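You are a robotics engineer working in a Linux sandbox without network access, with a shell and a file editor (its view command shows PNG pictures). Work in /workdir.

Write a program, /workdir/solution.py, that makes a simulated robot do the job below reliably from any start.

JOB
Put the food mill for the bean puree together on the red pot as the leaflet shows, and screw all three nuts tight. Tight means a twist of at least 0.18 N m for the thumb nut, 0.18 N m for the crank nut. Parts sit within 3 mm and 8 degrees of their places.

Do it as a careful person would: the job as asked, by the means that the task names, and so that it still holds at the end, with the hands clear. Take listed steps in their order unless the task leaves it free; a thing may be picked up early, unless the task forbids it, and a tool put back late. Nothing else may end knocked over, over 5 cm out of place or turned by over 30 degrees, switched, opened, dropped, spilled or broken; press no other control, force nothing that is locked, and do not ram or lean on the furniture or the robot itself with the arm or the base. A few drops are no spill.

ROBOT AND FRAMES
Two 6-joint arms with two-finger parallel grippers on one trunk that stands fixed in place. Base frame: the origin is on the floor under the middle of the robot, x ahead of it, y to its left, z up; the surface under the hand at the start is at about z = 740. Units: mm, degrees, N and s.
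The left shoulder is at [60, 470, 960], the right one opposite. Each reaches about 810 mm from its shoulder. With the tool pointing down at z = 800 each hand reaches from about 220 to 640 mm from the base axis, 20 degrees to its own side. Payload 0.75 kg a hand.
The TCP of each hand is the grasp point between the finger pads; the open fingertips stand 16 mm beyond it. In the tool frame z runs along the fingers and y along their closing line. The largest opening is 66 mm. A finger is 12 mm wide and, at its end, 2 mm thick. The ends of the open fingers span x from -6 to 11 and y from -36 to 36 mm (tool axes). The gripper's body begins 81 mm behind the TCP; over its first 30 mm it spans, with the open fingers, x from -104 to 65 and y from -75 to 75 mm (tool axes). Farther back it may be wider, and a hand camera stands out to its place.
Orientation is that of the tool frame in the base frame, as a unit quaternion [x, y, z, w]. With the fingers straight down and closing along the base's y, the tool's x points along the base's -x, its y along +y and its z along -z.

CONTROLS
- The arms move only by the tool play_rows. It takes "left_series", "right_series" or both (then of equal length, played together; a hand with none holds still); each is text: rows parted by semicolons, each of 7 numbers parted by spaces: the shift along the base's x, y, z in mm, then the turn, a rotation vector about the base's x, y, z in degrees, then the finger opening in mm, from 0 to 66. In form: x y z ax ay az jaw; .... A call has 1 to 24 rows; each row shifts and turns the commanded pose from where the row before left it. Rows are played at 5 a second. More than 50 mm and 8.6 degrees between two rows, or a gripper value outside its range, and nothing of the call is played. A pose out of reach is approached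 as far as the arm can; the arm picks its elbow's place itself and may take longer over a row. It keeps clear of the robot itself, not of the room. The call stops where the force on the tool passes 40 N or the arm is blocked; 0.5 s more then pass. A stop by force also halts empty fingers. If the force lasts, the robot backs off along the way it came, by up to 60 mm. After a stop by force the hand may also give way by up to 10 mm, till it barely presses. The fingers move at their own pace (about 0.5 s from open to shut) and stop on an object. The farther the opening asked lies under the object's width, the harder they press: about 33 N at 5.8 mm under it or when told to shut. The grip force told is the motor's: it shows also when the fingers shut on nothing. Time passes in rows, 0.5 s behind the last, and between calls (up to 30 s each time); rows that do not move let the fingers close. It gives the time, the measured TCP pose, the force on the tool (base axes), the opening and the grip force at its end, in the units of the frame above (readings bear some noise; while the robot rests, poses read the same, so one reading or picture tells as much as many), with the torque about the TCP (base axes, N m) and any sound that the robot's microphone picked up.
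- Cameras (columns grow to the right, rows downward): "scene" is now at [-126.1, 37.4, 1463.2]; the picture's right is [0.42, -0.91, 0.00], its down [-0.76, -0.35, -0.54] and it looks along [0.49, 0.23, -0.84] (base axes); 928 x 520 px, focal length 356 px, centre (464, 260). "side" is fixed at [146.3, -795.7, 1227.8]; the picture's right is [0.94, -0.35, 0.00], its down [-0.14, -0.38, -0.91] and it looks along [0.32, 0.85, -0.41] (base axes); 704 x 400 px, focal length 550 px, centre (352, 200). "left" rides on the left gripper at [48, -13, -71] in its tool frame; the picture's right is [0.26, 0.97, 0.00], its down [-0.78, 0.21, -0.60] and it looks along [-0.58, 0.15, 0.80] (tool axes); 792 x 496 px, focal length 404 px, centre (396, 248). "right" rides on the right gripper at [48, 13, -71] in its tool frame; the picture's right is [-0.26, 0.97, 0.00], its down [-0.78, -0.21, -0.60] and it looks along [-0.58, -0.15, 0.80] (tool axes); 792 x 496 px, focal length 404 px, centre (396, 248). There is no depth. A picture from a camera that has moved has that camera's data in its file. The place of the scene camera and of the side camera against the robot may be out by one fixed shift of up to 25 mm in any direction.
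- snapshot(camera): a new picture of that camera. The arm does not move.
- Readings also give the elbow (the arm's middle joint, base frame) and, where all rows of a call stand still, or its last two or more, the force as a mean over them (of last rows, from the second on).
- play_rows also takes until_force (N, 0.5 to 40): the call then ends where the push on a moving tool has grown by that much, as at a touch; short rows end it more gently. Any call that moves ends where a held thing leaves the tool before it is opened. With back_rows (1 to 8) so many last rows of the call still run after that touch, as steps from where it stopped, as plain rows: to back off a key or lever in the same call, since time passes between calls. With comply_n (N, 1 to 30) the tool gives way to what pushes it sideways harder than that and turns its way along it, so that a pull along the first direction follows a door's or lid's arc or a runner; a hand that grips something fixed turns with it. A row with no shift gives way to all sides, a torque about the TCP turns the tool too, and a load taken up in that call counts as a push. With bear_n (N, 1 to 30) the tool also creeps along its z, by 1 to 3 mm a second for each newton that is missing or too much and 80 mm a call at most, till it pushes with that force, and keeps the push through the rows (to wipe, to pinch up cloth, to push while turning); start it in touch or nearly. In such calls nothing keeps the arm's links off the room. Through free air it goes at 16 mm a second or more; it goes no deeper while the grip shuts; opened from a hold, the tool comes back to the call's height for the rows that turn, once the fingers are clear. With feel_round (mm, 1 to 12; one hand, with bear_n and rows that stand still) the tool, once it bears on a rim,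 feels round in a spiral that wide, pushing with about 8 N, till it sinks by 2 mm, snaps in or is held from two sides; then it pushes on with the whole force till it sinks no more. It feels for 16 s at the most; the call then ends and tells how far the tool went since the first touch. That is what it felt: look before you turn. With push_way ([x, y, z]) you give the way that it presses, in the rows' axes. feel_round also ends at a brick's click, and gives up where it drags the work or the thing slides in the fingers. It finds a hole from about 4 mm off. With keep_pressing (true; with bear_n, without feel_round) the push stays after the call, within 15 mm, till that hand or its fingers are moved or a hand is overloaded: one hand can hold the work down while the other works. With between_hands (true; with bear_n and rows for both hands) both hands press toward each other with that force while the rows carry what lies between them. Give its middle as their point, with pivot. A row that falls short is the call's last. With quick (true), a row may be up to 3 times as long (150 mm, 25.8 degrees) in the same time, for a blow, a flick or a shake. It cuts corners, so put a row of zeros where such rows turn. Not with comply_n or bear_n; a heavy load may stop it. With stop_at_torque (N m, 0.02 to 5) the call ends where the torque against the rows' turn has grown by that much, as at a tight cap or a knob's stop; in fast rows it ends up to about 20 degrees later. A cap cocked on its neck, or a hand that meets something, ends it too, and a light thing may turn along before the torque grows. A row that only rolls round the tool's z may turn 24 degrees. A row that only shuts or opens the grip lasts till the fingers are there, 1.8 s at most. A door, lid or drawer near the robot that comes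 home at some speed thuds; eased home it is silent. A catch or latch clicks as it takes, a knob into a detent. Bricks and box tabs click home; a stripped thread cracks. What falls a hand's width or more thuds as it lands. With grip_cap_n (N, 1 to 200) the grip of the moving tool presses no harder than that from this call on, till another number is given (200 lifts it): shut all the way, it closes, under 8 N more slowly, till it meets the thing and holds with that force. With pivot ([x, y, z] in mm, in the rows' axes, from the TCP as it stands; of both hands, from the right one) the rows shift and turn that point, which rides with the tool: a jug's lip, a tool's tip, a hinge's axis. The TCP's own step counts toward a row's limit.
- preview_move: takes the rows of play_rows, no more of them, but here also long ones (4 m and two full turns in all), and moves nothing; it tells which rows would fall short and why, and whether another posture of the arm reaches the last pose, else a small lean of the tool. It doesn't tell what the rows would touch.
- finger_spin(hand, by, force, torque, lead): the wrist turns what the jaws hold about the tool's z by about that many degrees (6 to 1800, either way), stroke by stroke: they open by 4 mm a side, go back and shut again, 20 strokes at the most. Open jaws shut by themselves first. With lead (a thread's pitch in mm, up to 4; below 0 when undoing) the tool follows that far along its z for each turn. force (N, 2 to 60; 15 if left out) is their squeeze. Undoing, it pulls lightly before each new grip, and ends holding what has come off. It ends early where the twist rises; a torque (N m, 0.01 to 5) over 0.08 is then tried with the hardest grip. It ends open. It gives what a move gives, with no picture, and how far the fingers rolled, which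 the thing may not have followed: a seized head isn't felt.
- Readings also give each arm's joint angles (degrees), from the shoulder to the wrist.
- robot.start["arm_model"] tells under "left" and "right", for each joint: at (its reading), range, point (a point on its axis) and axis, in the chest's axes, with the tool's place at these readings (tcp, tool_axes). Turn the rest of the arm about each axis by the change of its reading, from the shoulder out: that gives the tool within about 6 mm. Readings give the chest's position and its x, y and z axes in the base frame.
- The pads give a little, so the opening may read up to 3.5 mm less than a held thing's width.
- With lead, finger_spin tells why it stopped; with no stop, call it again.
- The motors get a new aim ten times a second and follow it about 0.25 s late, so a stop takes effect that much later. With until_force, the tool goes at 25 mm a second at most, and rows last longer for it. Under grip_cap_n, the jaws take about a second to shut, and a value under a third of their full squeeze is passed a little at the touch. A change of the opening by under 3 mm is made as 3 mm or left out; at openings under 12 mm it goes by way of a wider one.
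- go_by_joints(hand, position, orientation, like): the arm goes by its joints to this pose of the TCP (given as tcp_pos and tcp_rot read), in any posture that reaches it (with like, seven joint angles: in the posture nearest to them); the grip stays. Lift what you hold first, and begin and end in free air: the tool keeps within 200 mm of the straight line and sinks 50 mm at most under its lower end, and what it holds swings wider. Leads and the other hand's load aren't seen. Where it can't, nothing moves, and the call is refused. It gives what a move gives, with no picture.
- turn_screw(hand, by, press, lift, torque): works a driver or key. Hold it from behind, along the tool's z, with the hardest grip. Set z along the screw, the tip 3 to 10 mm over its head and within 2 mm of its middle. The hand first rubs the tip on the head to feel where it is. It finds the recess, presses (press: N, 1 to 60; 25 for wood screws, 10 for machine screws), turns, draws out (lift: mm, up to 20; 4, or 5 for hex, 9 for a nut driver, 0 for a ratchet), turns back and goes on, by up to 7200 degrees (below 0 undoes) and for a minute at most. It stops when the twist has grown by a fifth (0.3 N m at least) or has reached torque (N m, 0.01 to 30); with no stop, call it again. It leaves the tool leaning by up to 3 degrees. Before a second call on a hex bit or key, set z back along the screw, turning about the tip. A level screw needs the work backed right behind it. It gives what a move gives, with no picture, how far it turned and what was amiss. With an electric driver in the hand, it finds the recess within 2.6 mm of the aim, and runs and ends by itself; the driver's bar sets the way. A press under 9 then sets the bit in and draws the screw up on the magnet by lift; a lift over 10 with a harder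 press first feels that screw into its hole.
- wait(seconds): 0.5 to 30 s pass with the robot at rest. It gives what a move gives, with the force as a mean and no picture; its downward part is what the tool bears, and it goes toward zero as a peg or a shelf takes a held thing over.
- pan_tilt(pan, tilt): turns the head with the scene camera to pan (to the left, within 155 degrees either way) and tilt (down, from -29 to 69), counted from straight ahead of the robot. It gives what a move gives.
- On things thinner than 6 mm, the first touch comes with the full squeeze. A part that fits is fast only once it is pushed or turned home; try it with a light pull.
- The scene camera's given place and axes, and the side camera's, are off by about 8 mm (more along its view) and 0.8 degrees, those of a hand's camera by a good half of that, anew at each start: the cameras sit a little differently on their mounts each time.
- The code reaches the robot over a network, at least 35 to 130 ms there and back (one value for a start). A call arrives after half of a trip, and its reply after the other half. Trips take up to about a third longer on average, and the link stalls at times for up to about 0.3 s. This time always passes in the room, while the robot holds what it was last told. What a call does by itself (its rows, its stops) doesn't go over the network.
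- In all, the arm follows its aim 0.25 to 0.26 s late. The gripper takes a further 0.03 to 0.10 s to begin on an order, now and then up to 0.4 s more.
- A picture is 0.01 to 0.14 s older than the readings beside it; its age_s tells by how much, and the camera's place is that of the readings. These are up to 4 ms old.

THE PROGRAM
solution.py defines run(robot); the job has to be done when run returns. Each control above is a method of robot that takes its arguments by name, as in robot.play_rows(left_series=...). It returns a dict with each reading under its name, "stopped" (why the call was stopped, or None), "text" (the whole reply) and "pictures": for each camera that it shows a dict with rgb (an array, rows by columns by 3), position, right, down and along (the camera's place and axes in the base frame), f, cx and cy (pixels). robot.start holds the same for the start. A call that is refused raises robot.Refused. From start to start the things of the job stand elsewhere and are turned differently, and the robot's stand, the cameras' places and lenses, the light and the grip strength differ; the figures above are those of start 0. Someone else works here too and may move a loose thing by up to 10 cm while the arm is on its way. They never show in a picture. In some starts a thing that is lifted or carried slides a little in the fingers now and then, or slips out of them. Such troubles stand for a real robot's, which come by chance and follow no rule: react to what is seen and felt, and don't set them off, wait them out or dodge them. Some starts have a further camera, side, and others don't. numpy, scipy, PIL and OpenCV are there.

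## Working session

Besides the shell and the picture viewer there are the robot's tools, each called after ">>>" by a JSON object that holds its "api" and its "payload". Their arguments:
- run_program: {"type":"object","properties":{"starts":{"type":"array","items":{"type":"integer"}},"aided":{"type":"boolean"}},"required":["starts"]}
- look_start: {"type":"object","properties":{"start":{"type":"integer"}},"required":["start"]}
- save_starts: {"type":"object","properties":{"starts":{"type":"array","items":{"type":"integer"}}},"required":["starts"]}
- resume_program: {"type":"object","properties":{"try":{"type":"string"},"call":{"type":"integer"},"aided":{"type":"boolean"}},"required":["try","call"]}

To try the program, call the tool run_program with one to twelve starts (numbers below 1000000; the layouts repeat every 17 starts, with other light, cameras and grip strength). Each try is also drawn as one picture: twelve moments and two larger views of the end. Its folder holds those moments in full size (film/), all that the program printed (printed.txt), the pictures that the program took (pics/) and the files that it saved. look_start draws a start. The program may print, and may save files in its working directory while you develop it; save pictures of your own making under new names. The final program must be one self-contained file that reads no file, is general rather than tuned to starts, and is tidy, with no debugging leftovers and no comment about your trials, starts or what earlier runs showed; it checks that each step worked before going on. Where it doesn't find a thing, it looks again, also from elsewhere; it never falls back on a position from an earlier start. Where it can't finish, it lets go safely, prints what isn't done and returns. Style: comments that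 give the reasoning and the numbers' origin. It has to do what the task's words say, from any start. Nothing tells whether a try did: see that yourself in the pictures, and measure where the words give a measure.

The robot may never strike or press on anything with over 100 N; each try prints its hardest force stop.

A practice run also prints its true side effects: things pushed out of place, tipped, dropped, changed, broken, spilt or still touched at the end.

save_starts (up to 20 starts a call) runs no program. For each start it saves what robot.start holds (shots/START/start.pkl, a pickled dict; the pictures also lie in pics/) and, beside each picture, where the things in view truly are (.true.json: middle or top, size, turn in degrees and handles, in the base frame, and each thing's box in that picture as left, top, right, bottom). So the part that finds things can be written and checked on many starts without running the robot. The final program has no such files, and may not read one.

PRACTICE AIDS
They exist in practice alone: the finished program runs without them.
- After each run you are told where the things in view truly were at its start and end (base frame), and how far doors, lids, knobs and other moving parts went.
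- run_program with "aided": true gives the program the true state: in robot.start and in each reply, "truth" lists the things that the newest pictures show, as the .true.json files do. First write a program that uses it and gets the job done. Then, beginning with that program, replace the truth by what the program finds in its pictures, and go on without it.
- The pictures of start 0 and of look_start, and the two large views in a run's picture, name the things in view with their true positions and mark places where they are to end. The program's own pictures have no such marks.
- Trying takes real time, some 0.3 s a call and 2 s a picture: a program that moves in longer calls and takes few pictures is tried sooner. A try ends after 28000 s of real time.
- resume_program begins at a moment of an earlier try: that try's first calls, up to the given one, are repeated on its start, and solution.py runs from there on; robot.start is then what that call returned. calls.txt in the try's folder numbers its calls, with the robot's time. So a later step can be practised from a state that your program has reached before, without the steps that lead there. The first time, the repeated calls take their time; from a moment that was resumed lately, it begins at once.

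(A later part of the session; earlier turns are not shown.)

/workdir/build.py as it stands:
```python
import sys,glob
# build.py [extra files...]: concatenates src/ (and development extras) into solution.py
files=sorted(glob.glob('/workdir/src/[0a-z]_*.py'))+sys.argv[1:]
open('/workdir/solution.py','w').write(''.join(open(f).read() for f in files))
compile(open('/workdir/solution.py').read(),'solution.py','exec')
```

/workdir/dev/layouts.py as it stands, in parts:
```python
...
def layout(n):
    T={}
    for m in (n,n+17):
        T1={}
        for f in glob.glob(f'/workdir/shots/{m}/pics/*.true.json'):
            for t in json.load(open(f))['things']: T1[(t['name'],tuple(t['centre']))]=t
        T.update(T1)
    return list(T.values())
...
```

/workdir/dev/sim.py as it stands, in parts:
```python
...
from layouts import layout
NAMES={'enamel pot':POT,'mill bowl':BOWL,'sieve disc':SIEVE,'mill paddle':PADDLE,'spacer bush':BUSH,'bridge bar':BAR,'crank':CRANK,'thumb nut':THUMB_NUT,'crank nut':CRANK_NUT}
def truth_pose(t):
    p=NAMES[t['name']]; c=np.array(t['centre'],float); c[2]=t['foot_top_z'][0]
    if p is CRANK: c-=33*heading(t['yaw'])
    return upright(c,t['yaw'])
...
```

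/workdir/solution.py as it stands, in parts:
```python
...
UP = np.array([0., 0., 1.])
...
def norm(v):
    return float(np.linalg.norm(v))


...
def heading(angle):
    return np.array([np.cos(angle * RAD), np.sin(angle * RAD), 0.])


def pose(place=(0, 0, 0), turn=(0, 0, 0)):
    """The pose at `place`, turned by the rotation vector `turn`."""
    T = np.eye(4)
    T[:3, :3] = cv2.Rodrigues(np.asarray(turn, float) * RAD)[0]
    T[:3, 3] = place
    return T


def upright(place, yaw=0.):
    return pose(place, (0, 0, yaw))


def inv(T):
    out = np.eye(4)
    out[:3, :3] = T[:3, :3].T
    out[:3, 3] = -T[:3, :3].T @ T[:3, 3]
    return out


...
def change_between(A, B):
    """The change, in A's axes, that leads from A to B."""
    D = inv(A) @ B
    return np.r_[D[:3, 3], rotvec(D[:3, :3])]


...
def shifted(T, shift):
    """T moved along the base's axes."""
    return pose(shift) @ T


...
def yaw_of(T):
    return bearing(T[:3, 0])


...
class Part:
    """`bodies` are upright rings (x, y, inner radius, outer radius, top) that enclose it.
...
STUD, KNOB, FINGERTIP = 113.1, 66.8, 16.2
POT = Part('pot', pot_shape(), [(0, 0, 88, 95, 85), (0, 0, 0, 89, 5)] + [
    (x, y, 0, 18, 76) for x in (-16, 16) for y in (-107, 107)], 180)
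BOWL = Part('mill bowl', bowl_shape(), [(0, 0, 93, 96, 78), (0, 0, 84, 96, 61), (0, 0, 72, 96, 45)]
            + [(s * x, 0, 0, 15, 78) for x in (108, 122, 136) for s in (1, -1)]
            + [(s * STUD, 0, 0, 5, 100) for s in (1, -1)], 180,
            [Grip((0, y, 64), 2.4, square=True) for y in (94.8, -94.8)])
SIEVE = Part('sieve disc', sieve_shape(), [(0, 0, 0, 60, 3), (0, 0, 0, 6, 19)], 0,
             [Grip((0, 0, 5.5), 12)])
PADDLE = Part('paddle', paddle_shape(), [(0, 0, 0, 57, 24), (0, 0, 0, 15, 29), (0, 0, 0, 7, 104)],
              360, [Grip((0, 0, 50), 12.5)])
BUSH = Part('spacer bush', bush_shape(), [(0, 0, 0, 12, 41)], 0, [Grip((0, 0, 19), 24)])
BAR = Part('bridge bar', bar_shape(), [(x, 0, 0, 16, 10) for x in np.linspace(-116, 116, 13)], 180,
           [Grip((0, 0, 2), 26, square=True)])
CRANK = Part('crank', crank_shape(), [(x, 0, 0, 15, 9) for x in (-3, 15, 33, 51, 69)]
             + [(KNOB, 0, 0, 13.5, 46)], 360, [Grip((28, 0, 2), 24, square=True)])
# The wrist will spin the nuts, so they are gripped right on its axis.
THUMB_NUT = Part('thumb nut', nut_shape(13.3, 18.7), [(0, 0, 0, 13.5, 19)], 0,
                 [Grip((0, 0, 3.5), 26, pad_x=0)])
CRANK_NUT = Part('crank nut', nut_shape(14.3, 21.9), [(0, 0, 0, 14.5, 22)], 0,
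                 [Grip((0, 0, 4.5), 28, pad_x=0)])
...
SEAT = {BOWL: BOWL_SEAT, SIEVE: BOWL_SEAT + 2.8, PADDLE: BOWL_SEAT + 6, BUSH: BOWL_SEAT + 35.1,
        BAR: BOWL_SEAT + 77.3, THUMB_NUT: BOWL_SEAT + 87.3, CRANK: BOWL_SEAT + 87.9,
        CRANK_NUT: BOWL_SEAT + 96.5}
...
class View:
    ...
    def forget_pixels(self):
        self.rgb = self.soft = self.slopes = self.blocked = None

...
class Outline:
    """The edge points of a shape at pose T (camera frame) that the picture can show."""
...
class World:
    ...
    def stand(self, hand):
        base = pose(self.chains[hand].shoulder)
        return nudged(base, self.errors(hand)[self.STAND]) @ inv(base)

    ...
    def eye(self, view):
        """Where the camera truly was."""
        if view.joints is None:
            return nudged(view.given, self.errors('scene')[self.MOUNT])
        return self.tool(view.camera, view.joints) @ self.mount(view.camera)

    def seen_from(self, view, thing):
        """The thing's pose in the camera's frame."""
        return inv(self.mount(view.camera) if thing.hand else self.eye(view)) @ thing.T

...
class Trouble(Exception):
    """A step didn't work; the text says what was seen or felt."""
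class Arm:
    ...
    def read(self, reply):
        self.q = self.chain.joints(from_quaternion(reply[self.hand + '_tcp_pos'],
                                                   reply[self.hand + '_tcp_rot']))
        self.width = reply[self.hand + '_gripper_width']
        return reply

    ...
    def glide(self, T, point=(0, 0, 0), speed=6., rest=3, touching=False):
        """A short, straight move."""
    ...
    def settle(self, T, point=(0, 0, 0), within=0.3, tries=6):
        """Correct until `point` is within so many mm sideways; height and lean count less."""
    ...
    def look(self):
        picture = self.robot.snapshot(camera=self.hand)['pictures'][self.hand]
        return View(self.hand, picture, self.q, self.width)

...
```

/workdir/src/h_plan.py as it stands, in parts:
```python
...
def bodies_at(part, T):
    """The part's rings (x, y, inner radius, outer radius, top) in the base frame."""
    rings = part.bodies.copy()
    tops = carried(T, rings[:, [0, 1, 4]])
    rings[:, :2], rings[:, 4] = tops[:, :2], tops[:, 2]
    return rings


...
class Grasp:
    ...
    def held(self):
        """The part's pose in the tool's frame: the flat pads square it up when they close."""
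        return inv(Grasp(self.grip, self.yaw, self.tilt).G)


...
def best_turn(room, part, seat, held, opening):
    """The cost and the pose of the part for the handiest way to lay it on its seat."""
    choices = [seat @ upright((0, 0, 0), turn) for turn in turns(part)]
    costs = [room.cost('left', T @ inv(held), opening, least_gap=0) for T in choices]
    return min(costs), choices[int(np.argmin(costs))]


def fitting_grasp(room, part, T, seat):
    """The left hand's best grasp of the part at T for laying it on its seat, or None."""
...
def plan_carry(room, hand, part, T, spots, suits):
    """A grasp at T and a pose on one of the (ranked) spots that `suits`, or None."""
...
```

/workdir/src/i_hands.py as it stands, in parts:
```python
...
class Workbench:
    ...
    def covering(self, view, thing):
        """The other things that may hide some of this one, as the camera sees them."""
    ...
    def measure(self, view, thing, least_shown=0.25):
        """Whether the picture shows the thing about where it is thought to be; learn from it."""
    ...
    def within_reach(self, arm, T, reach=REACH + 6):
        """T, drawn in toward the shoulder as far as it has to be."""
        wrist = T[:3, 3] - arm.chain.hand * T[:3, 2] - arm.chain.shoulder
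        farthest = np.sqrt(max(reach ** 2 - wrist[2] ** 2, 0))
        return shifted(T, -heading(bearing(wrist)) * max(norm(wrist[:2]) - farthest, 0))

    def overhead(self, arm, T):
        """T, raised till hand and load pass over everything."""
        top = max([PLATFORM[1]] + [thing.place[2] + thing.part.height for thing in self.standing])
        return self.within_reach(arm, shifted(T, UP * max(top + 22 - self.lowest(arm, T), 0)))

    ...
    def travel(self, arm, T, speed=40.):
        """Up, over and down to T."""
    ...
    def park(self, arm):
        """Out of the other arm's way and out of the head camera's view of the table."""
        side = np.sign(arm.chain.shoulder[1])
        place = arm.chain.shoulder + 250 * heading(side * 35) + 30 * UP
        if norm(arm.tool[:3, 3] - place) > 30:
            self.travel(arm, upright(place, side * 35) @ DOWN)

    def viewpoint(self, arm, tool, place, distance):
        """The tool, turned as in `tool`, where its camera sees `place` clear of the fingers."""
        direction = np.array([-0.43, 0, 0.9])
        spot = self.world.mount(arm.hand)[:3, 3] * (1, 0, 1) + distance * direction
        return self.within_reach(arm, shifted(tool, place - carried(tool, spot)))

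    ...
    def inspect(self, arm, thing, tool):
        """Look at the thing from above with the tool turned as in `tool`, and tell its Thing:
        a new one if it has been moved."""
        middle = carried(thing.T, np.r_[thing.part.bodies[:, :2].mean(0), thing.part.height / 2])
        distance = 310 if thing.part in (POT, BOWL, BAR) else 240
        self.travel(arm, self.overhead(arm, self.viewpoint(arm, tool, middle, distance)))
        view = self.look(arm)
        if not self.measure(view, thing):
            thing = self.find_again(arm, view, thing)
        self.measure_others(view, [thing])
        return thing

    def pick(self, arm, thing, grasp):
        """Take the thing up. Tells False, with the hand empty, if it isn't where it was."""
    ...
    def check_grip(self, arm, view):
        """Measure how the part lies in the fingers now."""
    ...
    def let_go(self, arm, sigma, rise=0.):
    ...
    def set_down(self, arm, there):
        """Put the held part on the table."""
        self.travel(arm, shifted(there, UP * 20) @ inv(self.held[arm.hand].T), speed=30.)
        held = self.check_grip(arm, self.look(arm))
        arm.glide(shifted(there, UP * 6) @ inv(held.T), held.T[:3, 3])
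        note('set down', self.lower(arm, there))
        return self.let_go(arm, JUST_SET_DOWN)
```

View /tmp/lay.png

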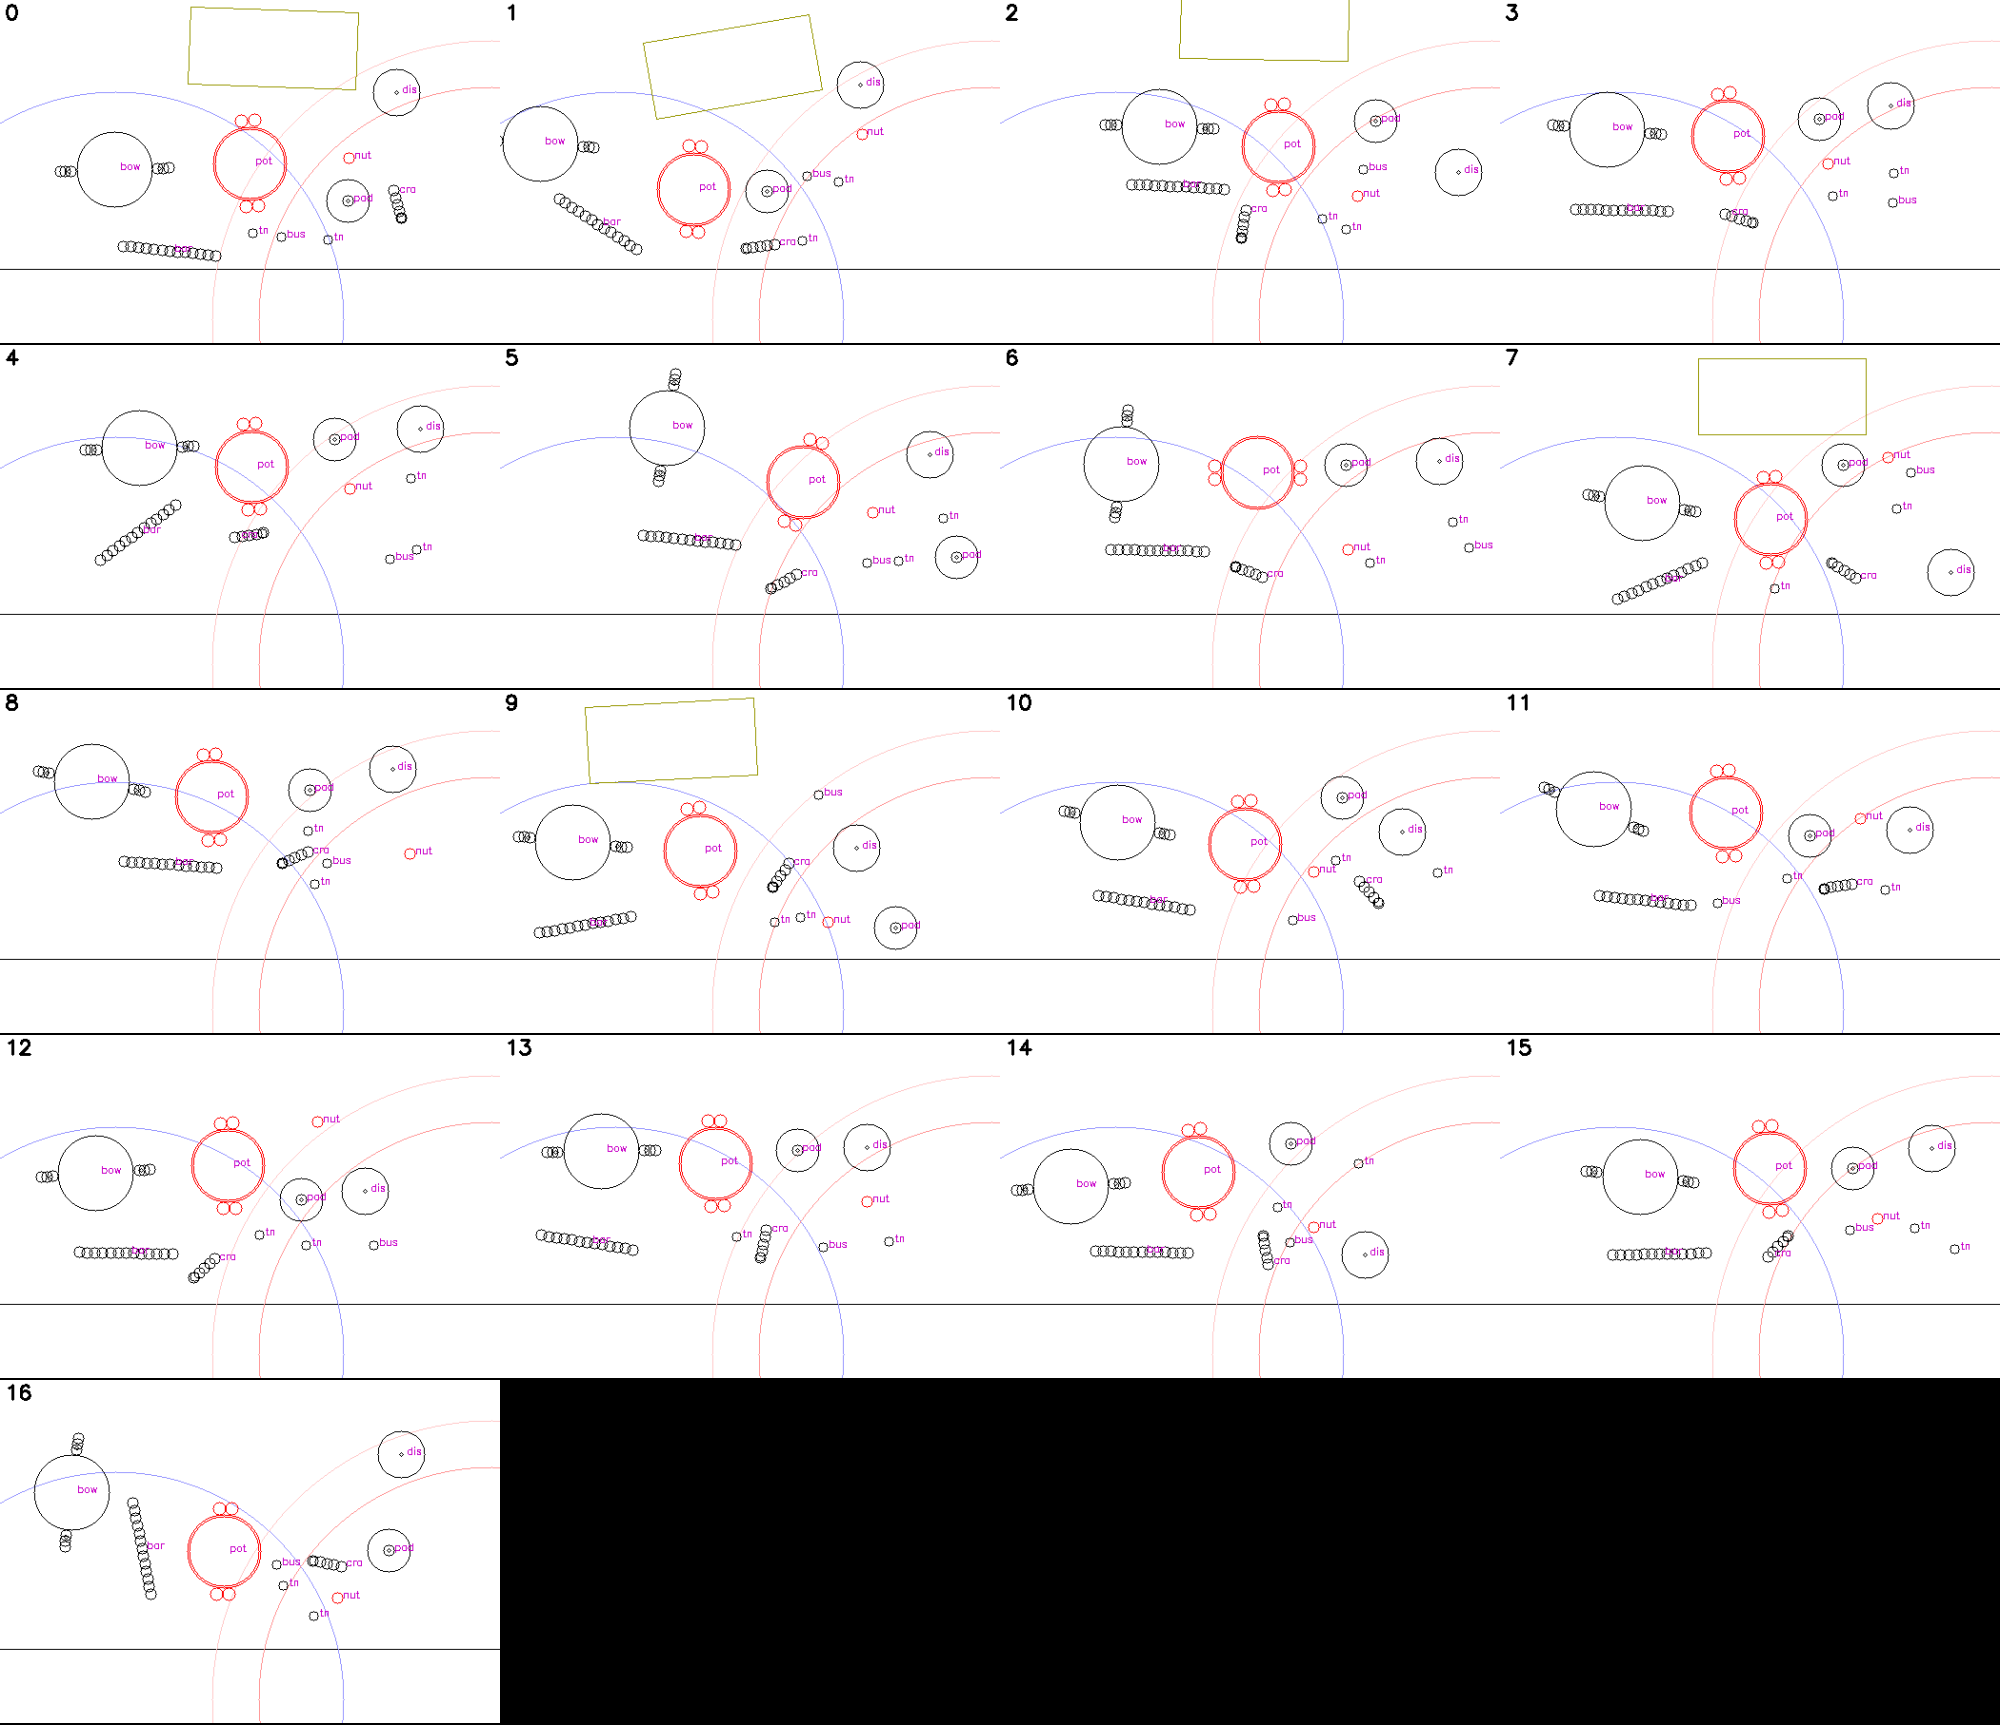

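```bash
cd /workdir; cat > src/j_mill.py <<'E'


# ----------------------------------------------------------------------------------------
# Putting the mill together.
# ----------------------------------------------------------------------------------------

# For each part: what centres it, the height above its seat where it is clear of everything
# below, and the height where the close fit begins. All follow from the parts' sizes.
FITS = {BOWL: (POT, 59, 12), SIEVE: (BOWL, 98, 8), PADDLE: (SIEVE, 95, 15.8),
        BUSH: (PADDLE, 75, 61), BAR: (BOWL, 33, 22.7), THUMB_NUT: (BOWL, 23, 12.7),
        CRANK: (PADDLE, 22.2, 8.1), CRANK_NUT: (PADDLE, 38, 13.6)}
MAY_HAVE_SHIFTED = (1.2, 1.2, .3, .5, .5, 1.5)
JUST_FITTED = (1., 1., 1., 1., 1., 2.)


class Assembly(Workbench):
    def __init__(self, robot):
        super().__init__(robot)
        self.mill = []                          # the pot and what is already on it, in order

    def in_mill(self, part):
        return [thing for thing in self.mill if thing.part is part]

    def loose(self, part):
        return [thing for thing in self.standing if thing.part is part and thing not in self.mill]

    def renew_mill(self, sigma=MAY_HAVE_SHIFTED):
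        """The parts have play, so after a touch their poses are measured afresh."""
        for i, former in enumerate(self.mill):
            rise = former.rise if former.part is POT else None
            self.mill[i] = self.stand(former.part, former.T, sigma, rise, instead_of=former)

    def seats(self, part):
        """The poses that the part may take, in the frame of the part that centres it."""
        carrier = FITS[part][0]
        rise = UP * (SEAT[part] - SEAT.get(carrier, 0))
        if part is THUMB_NUT:
            studs = [pose(rise + (x, 0, 0)) for x in (STUD, -STUD)]
            taken = [inv(self.in_mill(BOWL)[0].T) @ nut.T for nut in self.in_mill(THUMB_NUT)]
            return [T for T in studs if all(T[0, 3] * nut[0, 3] < 0 for nut in taken)][:1]
        if part is PADDLE:                      # the leaflet has its blade's gap under the bar
            turn = yaw_of(self.in_mill(BOWL)[0].T) - yaw_of(self.in_mill(SIEVE)[0].T)
            return [upright(rise, turn), upright(rise, turn + 180)]
        return [pose(rise)]

    def on_carrier(self, part, seat):
        return self.in_mill(FITS[part][0])[0].T @ seat

    # --- fetching ---

    def spots(self, part):
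        """Places on the table to put the part, best first: in the left hand's reach and free."""
        room, found = self.room(), []
        for x in np.arange(200, 640, 14.):
            for y in np.arange(-200, 640, 14.):
                spot = np.array([x, y, self.world.table])
                away = [norm((spot - arm.chain.shoulder)[:2]) for arm in (self.left, self.right)]
                if not 230 < away[0] < 570 or not self.is_table(spot):
                    continue
                apart = np.hypot(*(room.rings[:, :2] - spot[:2]).T) - room.rings[:, 3]
                gap = min(apart.min(), x - PLATFORM[0]) - part.bodies[0, 3]
                if gap > 10:
                    found.append((max(45 - gap, 0) / 2 + max(away[0] - 530, 0) / 8
                                  + max(away[1] - 540, 0) / 12, spot))
        return sorted(found, key=lambda entry: entry[0])

    def plan(self, thing):
        """The arm and the grasp to take the thing with, and where to put it down on the way."""
        part, room = thing.part, self.room(without=thing)
        seat = self.on_carrier(part, self.seats(part)[0])
        grasp = fitting_grasp(room, part, thing.T, seat)
        if grasp:
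            return self.left, grasp, None
        spots = self.spots(part)
        for arm in sorted((self.left, self.right),
                          key=lambda arm: norm(thing.place - arm.chain.shoulder)):
            carry = plan_carry(room, arm.hand, part, thing.T, spots,
                               lambda there: fitting_grasp(room, part, there, seat))
            if carry:
                return arm, *carry
        raise Trouble('no way is found to take up the %s' % part.name)

    def fetch(self, part):
        """Get the part into the left hand, upright."""
        for _ in range(8):
            thing = min(self.loose(part), key=lambda t: norm(t.place - self.left.chain.shoulder))
            arm, grasp, there = self.plan(thing)
            self.park(self.right if arm is self.left else self.left)
            thing = self.inspect(arm, thing, thing.T @ grasp.G)
            other, grasp, there = self.plan(thing)
            note('plan', part.name, other.hand, grasp.yaw, grasp.tilt, grasp.lean, there is not None and there[:2, 3])
            if other is not arm or not self.pick(arm, thing, grasp):
                continue
            self.rise(arm, rest=2)
            self.check_grip(arm, self.look(arm))
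            if there is None:
                return
            self.set_down(arm, there)
        raise Trouble('the %s could not be taken up' % part.name)

    # --- fitting ---

    def measure_mill(self, view):
        return [thing.part for thing in self.mill if self.measure(view, thing, least_shown=0.12)]

    def goal(self, part, seat, height, aside=(0, 0, 0)):
        """The tool's pose that holds the part so high above its seat."""
        T = self.on_carrier(part, seat) @ pose(UP * height)
        return shifted(T, aside) @ inv(self.held['left'].T)

    def offset(self, part, seat):
        """Where the held part is in the frame of its seat."""
        return change_between(self.on_carrier(part, seat), self.left.tool @ self.held['left'].T)

    def approach(self, part):
        """Bring the held part to just above its close fit; tell the seat chosen."""
        arm, (_, clear, tight) = self.left, FITS[part]
        choices = [best_turn(self.room(), part, self.on_carrier(part, seat), self.held['left'].T,
                             arm.width + 14) for seat in self.seats(part)]
        seat = inv(self.on_carrier(part, np.eye(4))) @ min(choices, key=lambda c: c[0])[1]
        # From a little behind, the camera sees past the held part to its seat.
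        behind = self.goal(part, seat, 0)[:3, 0] * (12 + part.bodies[0, 3])
        self.travel(arm, self.overhead(arm, self.goal(part, seat, clear + 20, behind)), speed=30.)
        view = self.look(arm)
        self.check_grip(arm, view)
        note('seen', [p.name for p in self.measure_mill(view)])
        point = self.held['left'].T[:3, 3]
        arm.glide(self.within_reach(arm, self.goal(part, seat, clear + 12)), point, speed=12.)
        self.measure_mill(self.look(arm))
        arm.settle(self.within_reach(arm, self.goal(part, seat, clear + 12)), point, within=1.5, tries=2)
        arm.glide(self.goal(part, seat, tight + 5), point, speed=8.)
        return seat

    def line_up(self, part, seat):
        arm, tight = self.left, FITS[part][2]
        view = self.look(arm)
        self.check_grip(arm, view)
        note('seen', [p.name for p in self.measure_mill(view)], self.offset(part, seat))
        done = arm.settle(self.goal(part, seat, tight + 4), self.held['left'].T[:3, 3], within=0.4)
        note('lined up', done, self.offset(part, seat))

    def push(self, part, seat, height):
        self.left.glide(self.goal(part, seat, height), self.held['left'].T[:3, 3], speed=2.5,
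                        touching=True)
        note('pushed to', height, self.offset(part, seat))
        return self.offset(part, seat)[2]

    def verify(self, thing):
        arm = self.left
        self.travel(arm, self.overhead(arm, self.viewpoint(arm, arm.tool, thing.place + 20 * UP, 240)))
        note('seen', [p.name for p in self.measure_mill(self.look(arm))])
        for thing in self.mill[1:]:
            note('  ', thing.part.name, change_between(self.mill[0].T, thing.T) - np.r_[0, 0, SEAT[thing.part], 0, 0, 0])

    def release(self, part):
        self.renew_mill()
        self.mill.append(self.let_go(self.left, JUST_FITTED, None))
        self.verify(self.mill[-1])
E
cat > dev/hooks.py <<'E'


# ======================= development hooks =======================
import pickle, os, time, sys
np.set_printoptions(suppress=True, linewidth=220, precision=2)
NAMES={'enamel pot':POT,'mill bowl':BOWL,'sieve disc':SIEVE,'mill paddle':PADDLE,'spacer bush':BUSH,'bridge bar':BAR,'crank':CRANK,'thumb nut':THUMB_NUT,'crank nut':CRANK_NUT}
DEV={'calls':0,'t':0,'truth':{},'n':0,'last':None}
class Proxy:
    def __init__(self,robot): self._r=robot; self.start=robot.start; self.Refused=robot.Refused
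    def __getattr__(self,name):
        f=getattr(self._r,name)
        def call(**k):
            o=f(**k); DEV['calls']+=1; DEV['t']=o.get('t',DEV['t'])
            if 'left_tcp_pos' in o: DEV['last']=o
            if o.get('truth'): DEV['truth']=o['truth']
            return o
        return call
def note(*a):
    print('[%d %.0fs]'%(DEV['calls'],DEV['t']),*[np.round(x,2) if isinstance(x,(float,np.floating)) else x for x in a],flush=True)
def truths():
    t=DEV['truth']; return t['things'] if isinstance(t,dict) else t
def show_truth(*names):
    for t in truths():
        if t['name'] in names: print('      truth',t['name'],t['centre'],'yaw',t['yaw'],'tilt',t['tilt'],t['foot_top_z'],{k:v for k,v in t.items() if k not in('name','centre','yaw','tilt','foot_top_z','size','box')})
def truth_pose(t):
    p=NAMES[t['name']]; c=np.array(t['centre'],float); c[2]=t['foot_top_z'][0]
    if p is CRANK: c-=33*heading(t['yaw'])
    return upright(c,t['yaw'])
TRACE={'view':None,'items':[]}
def flush_trace():
    v=TRACE['view']
    if v is not None and TRACE['items']:
        im=cv2.resize(TRACE['rgb'][...,::-1],None,fx=2,fy=2,interpolation=cv2.INTER_CUBIC)
        for k,(name,pix,good,sup,shown) in enumerate(TRACE['items']):
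            for p in pix: cv2.circle(im,tuple(np.rint(((p+.5)*2-.5)*16).astype(int)),16,(0,255,0) if good else (255,0,255),-1,cv2.LINE_AA,4)
            cv2.putText(im,'%s %.2f %.2f'%(name,sup,shown),(8,28+26*k),0,.8,(0,200,0) if good else (255,0,255),2)
        cv2.imwrite('fit_%04d.jpg'%TRACE['call'],im,[cv2.IMWRITE_JPEG_QUALITY,85])
    TRACE['items']=[]
def trace(bench,view,thing,fit,good):
    if view is not TRACE['view']: flush_trace(); TRACE.update(view=view,rgb=view.rgb,call=DEV['calls'])
    T0=bench.world.seen_from(view,thing)
    o=Outline(view,thing.part.shape,fit.T,bench.covering(view,thing))
    TRACE['items'].append((thing.part.name+('*' if thing.hand else ''),o.pixels,good,fit.support,fit.shown))
    with open('fits.txt','a') as f: print(DEV['calls'],view.camera,thing.part.name,'held' if thing.hand else '','OK' if good else '--','sup %.2f shown %.2f'%(fit.support,fit.shown),change_between(T0,fit.T),file=f)
def _named():
    out={k:v for k,v in globals().items() if isinstance(v,Part) or (isinstance(v,type) and v.__module__==Part.__module__)}
    for k,v in list(out.items()):
        if isinstance(v,Part):
            for i,g in enumerate(v.grips): out['%s.%d'%(k,i)]=g
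    return out
def checkpoint(job,label,extra=None):
    flush_trace()
    ids={id(v):k for k,v in _named().items()}; ids[id(job.robot)]='robot'
    for _,fit in job.world.fits: fit.view.forget_pixels()
    class P(pickle.Pickler):
        def persistent_id(s,o): return ids.get(id(o))
    with open('ck_%s.pkl'%label,'wb') as f: P(f).dump((job,DEV['calls'],extra))
    note('=== checkpoint',label,'call',DEV['calls'],'cpu %.0f'%time.process_time())
def restore(robot,path):
    names=_named(); names['robot']=robot
    class U(pickle.Unpickler):
        def persistent_load(s,k): return names[k]
    job,DEV['calls'],extra=U(open(path,'rb')).load()
    return job,extra
def truth_survey(job):
    job.park(job.left); job.park(job.right)
    job.robot.pan_tilt(pan=14,tilt=52); job.robot.snapshot(camera='scene')
    rng=np.random.default_rng(1)
    for t in truths():
        if t['name'] in NAMES:
            T=shifted(truth_pose(t),np.r_[rng.normal(0,5,2),0]); thing=job.stand(NAMES[t['name']],T,SEEN_FROM_AFAR)
            if thing.part is POT: job.mill.append(thing)
    hull=cv2.convexHull(np.vstack([bodies_at(t.part,t.T)[:,:2] for t in job.standing]).astype(np.float32))
    job.hull=hull
Assembly.is_table=lambda s,p: cv2.pointPolygonTest(s.hull,(float(p[0]),float(p[1])),True)>-10
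def _fa(s,arm,view,thing): raise Trouble('not found '+thing.part.name)
if not hasattr(Workbench,'find_again'): Workbench.find_again=_fa
def run(robot):
    robot=Proxy(robot)
    try: main(robot)
    finally: flush_trace(); note('end cpu %.0f'%time.process_time())
E
cat > dev/t1.py <<'E'

def main(robot):
    job=Assembly(robot); truth_survey(job)
    job.mill[0]=job.inspect(job.left,job.mill[0],upright((0,0,0),-25)@DOWN)
    checkpoint(job,'survey')
    part=BOWL
    job.fetch(part); show_truth('mill bowl'); checkpoint(job,'bowl_held')
    seat=job.approach(part); job.line_up(part,seat); show_truth('mill bowl','enamel pot')
    job.push(part,seat,-3); job.release(part); show_truth('mill bowl','enamel pot')
    checkpoint(job,'bowl')
E
python build.py dev/hooks.py dev/t1.py; python - <<'E'
exec(open('/workdir/solution.py').read())
import time
st=pickle.load(open('shots/9/start.pkl','rb'))
class R: start=st
job=Assembly(R())
sys.path.insert(0,'dev'); from layouts import layout
for t in layout(9):
    if t['name'] in NAMES and not any(x.part is NAMES[t['name']] and norm(x.place-truth_pose(t)[:3,3])<10 for x in job.standing):
        th=job.stand(NAMES[t['name']],truth_pose(t),SEEN_FROM_AFAR)
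        if th.part is POT: job.mill.append(th)
job.hull=cv2.convexHull(np.vstack([bodies_at(t.part,t.T)[:,:2] for t in job.standing]).astype(np.float32))
print(job.left.chain.hand,job.left.chain.limits)
for part in (BOWL,SIEVE,PADDLE,BUSH,BAR,THUMB_NUT,THUMB_NUT,CRANK,CRANK_NUT):
    t0=time.time(); th=job.loose(part)[0]; arm,g,there=job.plan(th)
    print(part.name,arm.hand,g.yaw,g.tilt,g.lean,None if there is None else there[:2,3],'%.1fs'%(time.time()-t0))
    job.mill.append(job.stand(part,job.on_carrier(part,job.seats(part)[0]),JUST_FITTED,None,instead_of=th))
E
```

```text
199.74068188528844 [[-175.  175.]
 [-104.   70.]
 [   2.  178.]
 [-175.  175.]
 [-105.  126.]
 [-175.  175.]]
mill bowl left 180 0 0 None 0.0s
sieve disc right 180 35 0 [284. 164.] 0.4s
paddle right 240 28 0 [270. 164.] 0.2s
spacer bush right 330 35 0 [354. -18.] 0.1s
bridge bar left 180 0 -8 None 0.0s
thumb nut left 90 0 0 None 0.0s
thumb nut left 180 0 0 None 0.0s
crank left 180 0 0 None 0.0s
crank nut left 75 0 0 None 0.0s
```

>>> {"api": "run_program", "payload": {"starts": [9], "aided": true}}

```text
start 9: the program ran to its end; ended at 69 s after 36 calls; force stops 0; side effects: none; picture: runs/011_start9/film.png
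truly, at the start (base frame, mm): enamel pot middle [457.0, 260.0, 782.0], turned -81.0 degrees; mill bowl middle [479.0, 578.0, 790.0], turned -96.0 degrees; sieve disc middle [463.0, -131.0, 749.0], turned -153.0 degrees; mill paddle middle [263.0, -229.0, 792.0], turned -138.0 degrees; spacer bush middle [597.0, -37.0, 761.0], turned 63.0 degrees; bridge bar middle [271.0, 548.0, 745.0], turned 100.0 degrees; crank middle [395.0, 58.0, 763.0], turned 146.0 degrees; thumb nut middle [278.0, 72.0, 749.0], turned -92.0 degrees; thumb nut middle [289.0, 8.0, 749.0], turned 93.0 degrees; crank nut middle [279.0, -60.0, 751.0], turned -77.0 degrees; leaflet middle [732.0, 331.0, 873.0], turned -87.0 degrees
truly, at the end (base frame, mm): enamel pot middle [457.0, 260.0, 782.0], turned -81.0 degrees; mill bowl middle [457.0, 259.0, 817.0], turned 99.0 degrees; sieve disc middle [463.0, -131.0, 749.0], turned -153.0 degrees; mill paddle middle [263.0, -229.0, 792.0], turned -138.0 degrees; spacer bush middle [597.0, -37.0, 761.0], turned 63.0 degrees; bridge bar middle [271.0, 548.0, 745.0], turned 100.0 degrees; crank middle [395.0, 58.0, 763.0], turned 146.0 degrees; thumb nut middle [278.0, 72.0, 749.0], turned -92.0 degrees; thumb nut middle [289.0, 8.0, 749.0], turned 93.0 degrees; crank nut middle [279.0, -60.0, 751.0], turned -77.0 degrees; pan rack middle [330.0, -704.0, 796.0], turned -90.0 degrees; rice pan middle [312.0, -514.0, 761.0], turned -90.0 degrees; leaflet middle [732.0, 331.0, 873.0], turned -87.0 degrees; bean pan middle [510.0, -498.0, 761.0], turned -90.0 degrees; small inner pot middle [560.0, -704.0, 810.0], turned -90.0 degrees
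[7 17s] === checkpoint survey call 7 cpu 1
[9 22s] plan mill bowl left 180 0 0 False
[19 37s] gripped mill bowl 3.0 [-0.92  0.    2.62]
[21 40s]   in hand [-0.51 -0.09 -0.51 -1.6   0.4   0.56]
      truth mill bowl [477.0, 577.0, 907.0] yaw -95.0 tilt 1 [855.0, 959.0] {}
[21 40s] === checkpoint bowl_held call 21 cpu 1
[25 49s]   in hand [ 0.12  0.01 -0.1  -0.09 -0.08 -0.11]
[25 49s] seen ['pot']
[30 57s]   in hand [-0.03 -0.02 -0.18  0.02  0.02  0.03]
[30 57s] seen ['pot'] [-3.49 -2.34 20.89 -0.56  0.47 -0.04]
[31 59s] lined up True [ 0.33 -0.02 15.81 -0.22 -0.29  0.23]
      truth enamel pot [457.0, 260.0, 782.0] yaw -81.0 tilt 0 [740.0, 825.0] {}
      truth mill bowl [457.0, 260.0, 833.0] yaw 99.0 tilt 0 [782.0, 884.0] {}
[32 62s] pushed to -3 [-1.22  0.07 -0.23 -0.03  0.01 -0.27]
[36 68s] seen ['mill bowl']
[36 68s]    mill bowl [  1.27  -0.06   0.29  -0.31   0.03 179.73]
      truth enamel pot [457.0, 260.0, 782.0] yaw -81.0 tilt 0 [740.0, 825.0] {}
      truth mill bowl [457.0, 259.0, 817.0] yaw 99.0 tilt 0 [767.0, 867.0] {}
[36 68s] === checkpoint bowl call 36 cpu 2
[36 68s] end cpu 2
```

```bash
cd /workdir; cat runs/011_start9/fits.txt; tail -n 3 runs/011_start9/calls.txt; cat > dev/fs.py <<'E'
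import sys,cv2,numpy as np,glob
# fs.py run call call ... -> /tmp/fs.png
run=glob.glob('/workdir/runs/%03d_*'%int(sys.argv[1].split(':')[0]))
if ':' in sys.argv[1]: run=[r for r in run if r.endswith('start'+sys.argv[1].split(':')[1])]
run=run[0]; ims=[]
for a in sys.argv[2:]:
    c=a.split('@'); im=cv2.imread(run+'/fit_%04d.jpg'%int(c[0]))
    if len(c)>1: x,y,w=map(int,c[1].split(',')); im=im[y:y+int(w*.626),x:x+w]
    ims.append(im)
cols=1 if len(ims)==1 else 2 if len(ims)<=4 else 3; w={1:1300,2:790,3:560}[cols]; h=int(w*.626)
W=np.zeros((h*((len(ims)+cols-1)//cols),w*cols,3),np.uint8)
for k,im in enumerate(ims):
    im=cv2.resize(im,(w,h),interpolation=cv2.INTER_AREA); cv2.putText(im,sys.argv[2+k].split('@')[0],(w-60,20),0,.6,(0,0,255),2); W[k//cols*h:k//cols*h+h,k%cols*w:k%cols*w+w]=im
cv2.imwrite('/tmp/fs.png',W)
E
python dev/fs.py 11 18 25 30 36
cat > dev/t1.py <<'E'

def fit_simple(job,part):
    seat=job.approach(part); job.line_up(part,seat); show_truth(*NAMES_IN)
    job.push(part,seat,-3)
    return seat
def main(robot):
    global NAMES_IN
    job,_=restore(robot,'/workdir/runs/011_start9/ck_bowl.pkl')
    part=SIEVE; NAMES_IN=('sieve disc','mill bowl')
    job.fetch(part); show_truth(*NAMES_IN); checkpoint(job,'sieve_held')
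    fit_simple(job,part); job.release(part); show_truth(*NAMES_IN)
    checkpoint(job,'sieve')
    part=PADDLE; NAMES_IN=('sieve disc','mill paddle')
    job.fetch(part); show_truth(*NAMES_IN); checkpoint(job,'paddle_held')
    seat=fit_simple(job,part); job.look(job.left); show_truth(*NAMES_IN)
    checkpoint(job,'paddle_pushed',seat)
E
python build.py dev/hooks.py dev/t1.py
```

```text
7 left pot  OK sup 0.71 shown 0.91 [ 5.8   1.02  1.68  0.53 -0.37  1.37]
9 left mill bowl  OK sup 0.82 shown 0.85 [-7.29 -6.38 -0.71  0.07  0.02  1.48]
9 left bridge bar  OK sup 0.98 shown 0.65 [-4.55  4.88  0.35  0.08  0.03  0.66]
12 left mill bowl  OK sup 0.77 shown 0.50 [ 0.31 -0.09 -0.44 -0.03  0.02  0.05]
15 left mill bowl  OK sup 0.81 shown 0.30 [-0.13  0.41 -0.1  -0.02  0.02 -0.02]
21 left mill bowl held OK sup 0.67 shown 0.25 [ 0.87  2.24 -3.23  1.64  0.4   0.56]
25 left mill bowl held OK sup 0.66 shown 0.26 [-0.18  0.13 -0.25  0.09 -0.08 -0.11]
25 left pot  OK sup 0.78 shown 0.24 [ 0.52  0.43  0.34  0.16  0.09 -0.03]
27 left pot  OK sup 0.80 shown 0.29 [-0.21 -0.98 -0.19 -0.1  -0.06 -0.09]
30 left mill bowl held OK sup 0.65 shown 0.25 [ 0.04 -0.06 -0.14 -0.02  0.02  0.03]
30 left pot  OK sup 0.77 shown 0.23 [ 0.   -0.16 -0.16 -0.04 -0.02 -0.04]
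36 left pot  -- sup 0.81 shown 0.09 [ 0.31  0.04 -0.18  0.2   0.03  0.14]
36 left mill bowl  OK sup 0.75 shown 0.68 [-0.79  0.5   0.53  0.01  0.21 -0.1 ]
34 65.8 s play_rows
35 68.4 s play_rows
36 68.5 s snapshot[ WARN:0@0.008] global loadsave.cpp:275 findDecoder imread_('/workdir/runs/011_start9/fit_0018.jpg'): can't open/read file: check file path/integrity
Traceback (most recent call last):
  File "/workdir/dev/fs.py", line 13, in <module>
    im=cv2.resize(im,(w,h),interpolation=cv2.INTER_AREA); cv2.putText(im,sys.argv[2+k].split('@')[0],(w-60,20),0,.6,(0,0,255),2); W[k//cols*h:k//cols*h+h,k%cols*w:k%cols*w+w]=im
cv2.error: OpenCV(4.12.0) /io/opencv/modules/imgproc/src/resize.cpp:4208: error: (-215:Assertion failed) !ssize.empty() in function 'resize'
```

>>> {"api": "resume_program", "payload": {"try": "runs/011_start9", "call": 36, "aided": true}}

```text
start 9: the program ran to its end; ended at 273 s after 98 calls; force stops 0; side effects: mill paddle is still touched; picture: runs/012_start9/film.png
truly, at the start (base frame, mm): enamel pot middle [457.0, 260.0, 782.0], turned -81.0 degrees; mill bowl middle [479.0, 578.0, 790.0], turned -96.0 degrees; sieve disc middle [463.0, -131.0, 749.0], turned -153.0 degrees; mill paddle middle [263.0, -229.0, 792.0], turned -138.0 degrees; spacer bush middle [597.0, -37.0, 761.0], turned 63.0 degrees; bridge bar middle [271.0, 548.0, 745.0], turned 100.0 degrees; crank middle [395.0, 58.0, 763.0], turned 146.0 degrees; thumb nut middle [278.0, 72.0, 749.0], turned -92.0 degrees; thumb nut middle [289.0, 8.0, 749.0], turned 93.0 degrees; crank nut middle [279.0, -60.0, 751.0], turned -77.0 degrees; leaflet middle [732.0, 331.0, 873.0], turned -87.0 degrees
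truly, at the end (base frame, mm): enamel pot middle [457.0, 260.0, 782.0], turned -81.0 degrees; mill bowl middle [457.0, 259.0, 817.0], turned 99.0 degrees; sieve disc middle [457.0, 257.0, 779.0], turned -50.0 degrees; mill paddle middle [457.0, 258.0, 825.0], turned 100.0 degrees; spacer bush middle [597.0, -37.0, 761.0], turned 63.0 degrees; bridge bar middle [271.0, 548.0, 745.0], turned 100.0 degrees; crank middle [395.0, 58.0, 763.0], turned 146.0 degrees; thumb nut middle [278.0, 72.0, 749.0], turned -92.0 degrees; thumb nut middle [289.0, 8.0, 749.0], turned 93.0 degrees; crank nut middle [279.0, -60.0, 751.0], turned -77.0 degrees; pan rack middle [330.0, -704.0, 796.0], turned -90.0 degrees; rice pan middle [312.0, -514.0, 761.0], turned -90.0 degrees; leaflet middle [732.0, 331.0, 873.0], turned -87.0 degrees; bean pan middle [510.0, -498.0, 761.0], turned -90.0 degrees; small inner pot middle [560.0, -704.0, 810.0], turned -90.0 degrees
 sieve disc 10.7 [ 0.36  0.   -0.  ]
[71 147s]   in hand [-0.02 -0.06  0.02 -0.31  0.3   0.  ]
      truth mill bowl [457.0, 259.0, 817.0] yaw 99.0 tilt 0 [767.0, 867.0] {}
      truth sieve disc [284.0, 173.0, 897.0] yaw -122.0 tilt 0 [887.0, 907.0] {}
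[71 147s] === checkpoint sieve_held call 71 cpu 3
[73 151s]   in hand [ 0.09  0.05 -0.05  0.11  0.04 -0.  ]
[73 151s] seen ['mill bowl']
[78 160s]   in hand [ 0.03  0.04 -0.07  0.11 -0.11 -0.  ]
[78 160s] seen [] [ 2.52  2.2  15.46  0.2  -0.11 -0.04]
[82 166s] lined up True [ 0.13  0.18 10.68  0.21 -0.27 -0.04]
      truth mill bowl [457.0, 259.0, 817.0] yaw 99.0 tilt 0 [767.0, 867.0] {}
      truth sieve disc [457.0, 259.0, 790.0] yaw -50.0 tilt 0 [780.0, 800.0] {}
[83 169s] pushed to -3 [ 1.92 -0.3   0.72  0.07 -0.61  0.08]
[87 176s] seen ['mill bowl', 'sieve disc']
[87 176s]    mill bowl [  1.54   0.72   0.14  -0.1   -0.21 179.77]
[87 176s]    sieve disc [ 2.39  0.48  0.54  0.22 -0.14 29.88]
      truth mill bowl [457.0, 259.0, 817.0] yaw 99.0 tilt 0 [767.0, 867.0] {}
      truth sieve disc [457.0, 258.0, 779.0] yaw -50.0 tilt 0 [770.0, 789.0] {}
[87 176s] === checkpoint sieve call 87 cpu 4
[91 188s] plan paddle right 240 20 0 [256. 150.]
[101 204s] gripped paddle 12.2 [ 0.93 -0.    0.59]
[103 207s]   in hand [ 0.11 -0.05  0.4   0.94  0.02  0.86]
[106 216s]   in hand [ 0.19  0.03 -0.1   0.05 -0.16  0.31]
[108 220s] set down -0.46
[114 238s] plan paddle left 165 0 0 False
[122 251s] gripped paddle 12.2 [ 0.82  0.   -0.5 ]
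[124 254s]   in hand [ 0.25 -0.23 -0.15 -0.02  0.53  0.13]
      truth sieve disc [457.0, 258.0, 779.0] yaw -50.0 tilt 0 [770.0, 789.0] {}
      truth mill paddle [257.0, 155.0, 939.0] yaw -143.0 tilt 1 [886.0, 992.0] {}
[124 254s] === checkpoint paddle_held call 124 cpu 7
[126 259s]   in hand [-0.05 -0.02 -0.03  0.06 -0.05 -1.05]
[126 259s] seen []
[131 268s]   in hand [ 0.58 -0.27  0.18 -0.29 -0.5   0.3 ]
[131 268s] seen ['mill bowl'] [-0.43  0.18 22.1   0.03 -0.27  0.27]
[132 270s] lined up True [ 0.2  -0.19 19.91 -0.32 -0.37 -0.3 ]
      truth sieve disc [457.0, 258.0, 779.0] yaw -50.0 tilt 0 [770.0, 789.0] {}
      truth mill paddle [457.0, 259.0, 845.0] yaw 100.0 tilt 1 [792.0, 899.0] {}
[133 273s] pushed to -3 [-0.77  0.31  0.02 -0.07  0.08 -0.3 ]
      truth sieve disc [457.0, 257.0, 779.0] yaw -50.0 tilt 0 [770.0, 789.0] {}
      truth mill paddle [457.0, 258.0, 825.0] yaw 100.0 tilt 1 [772.0, 879.0] {}
[134 273s] === checkpoint paddle_pushed call 134 cpu 8
[134 273s] end cpu 8
```

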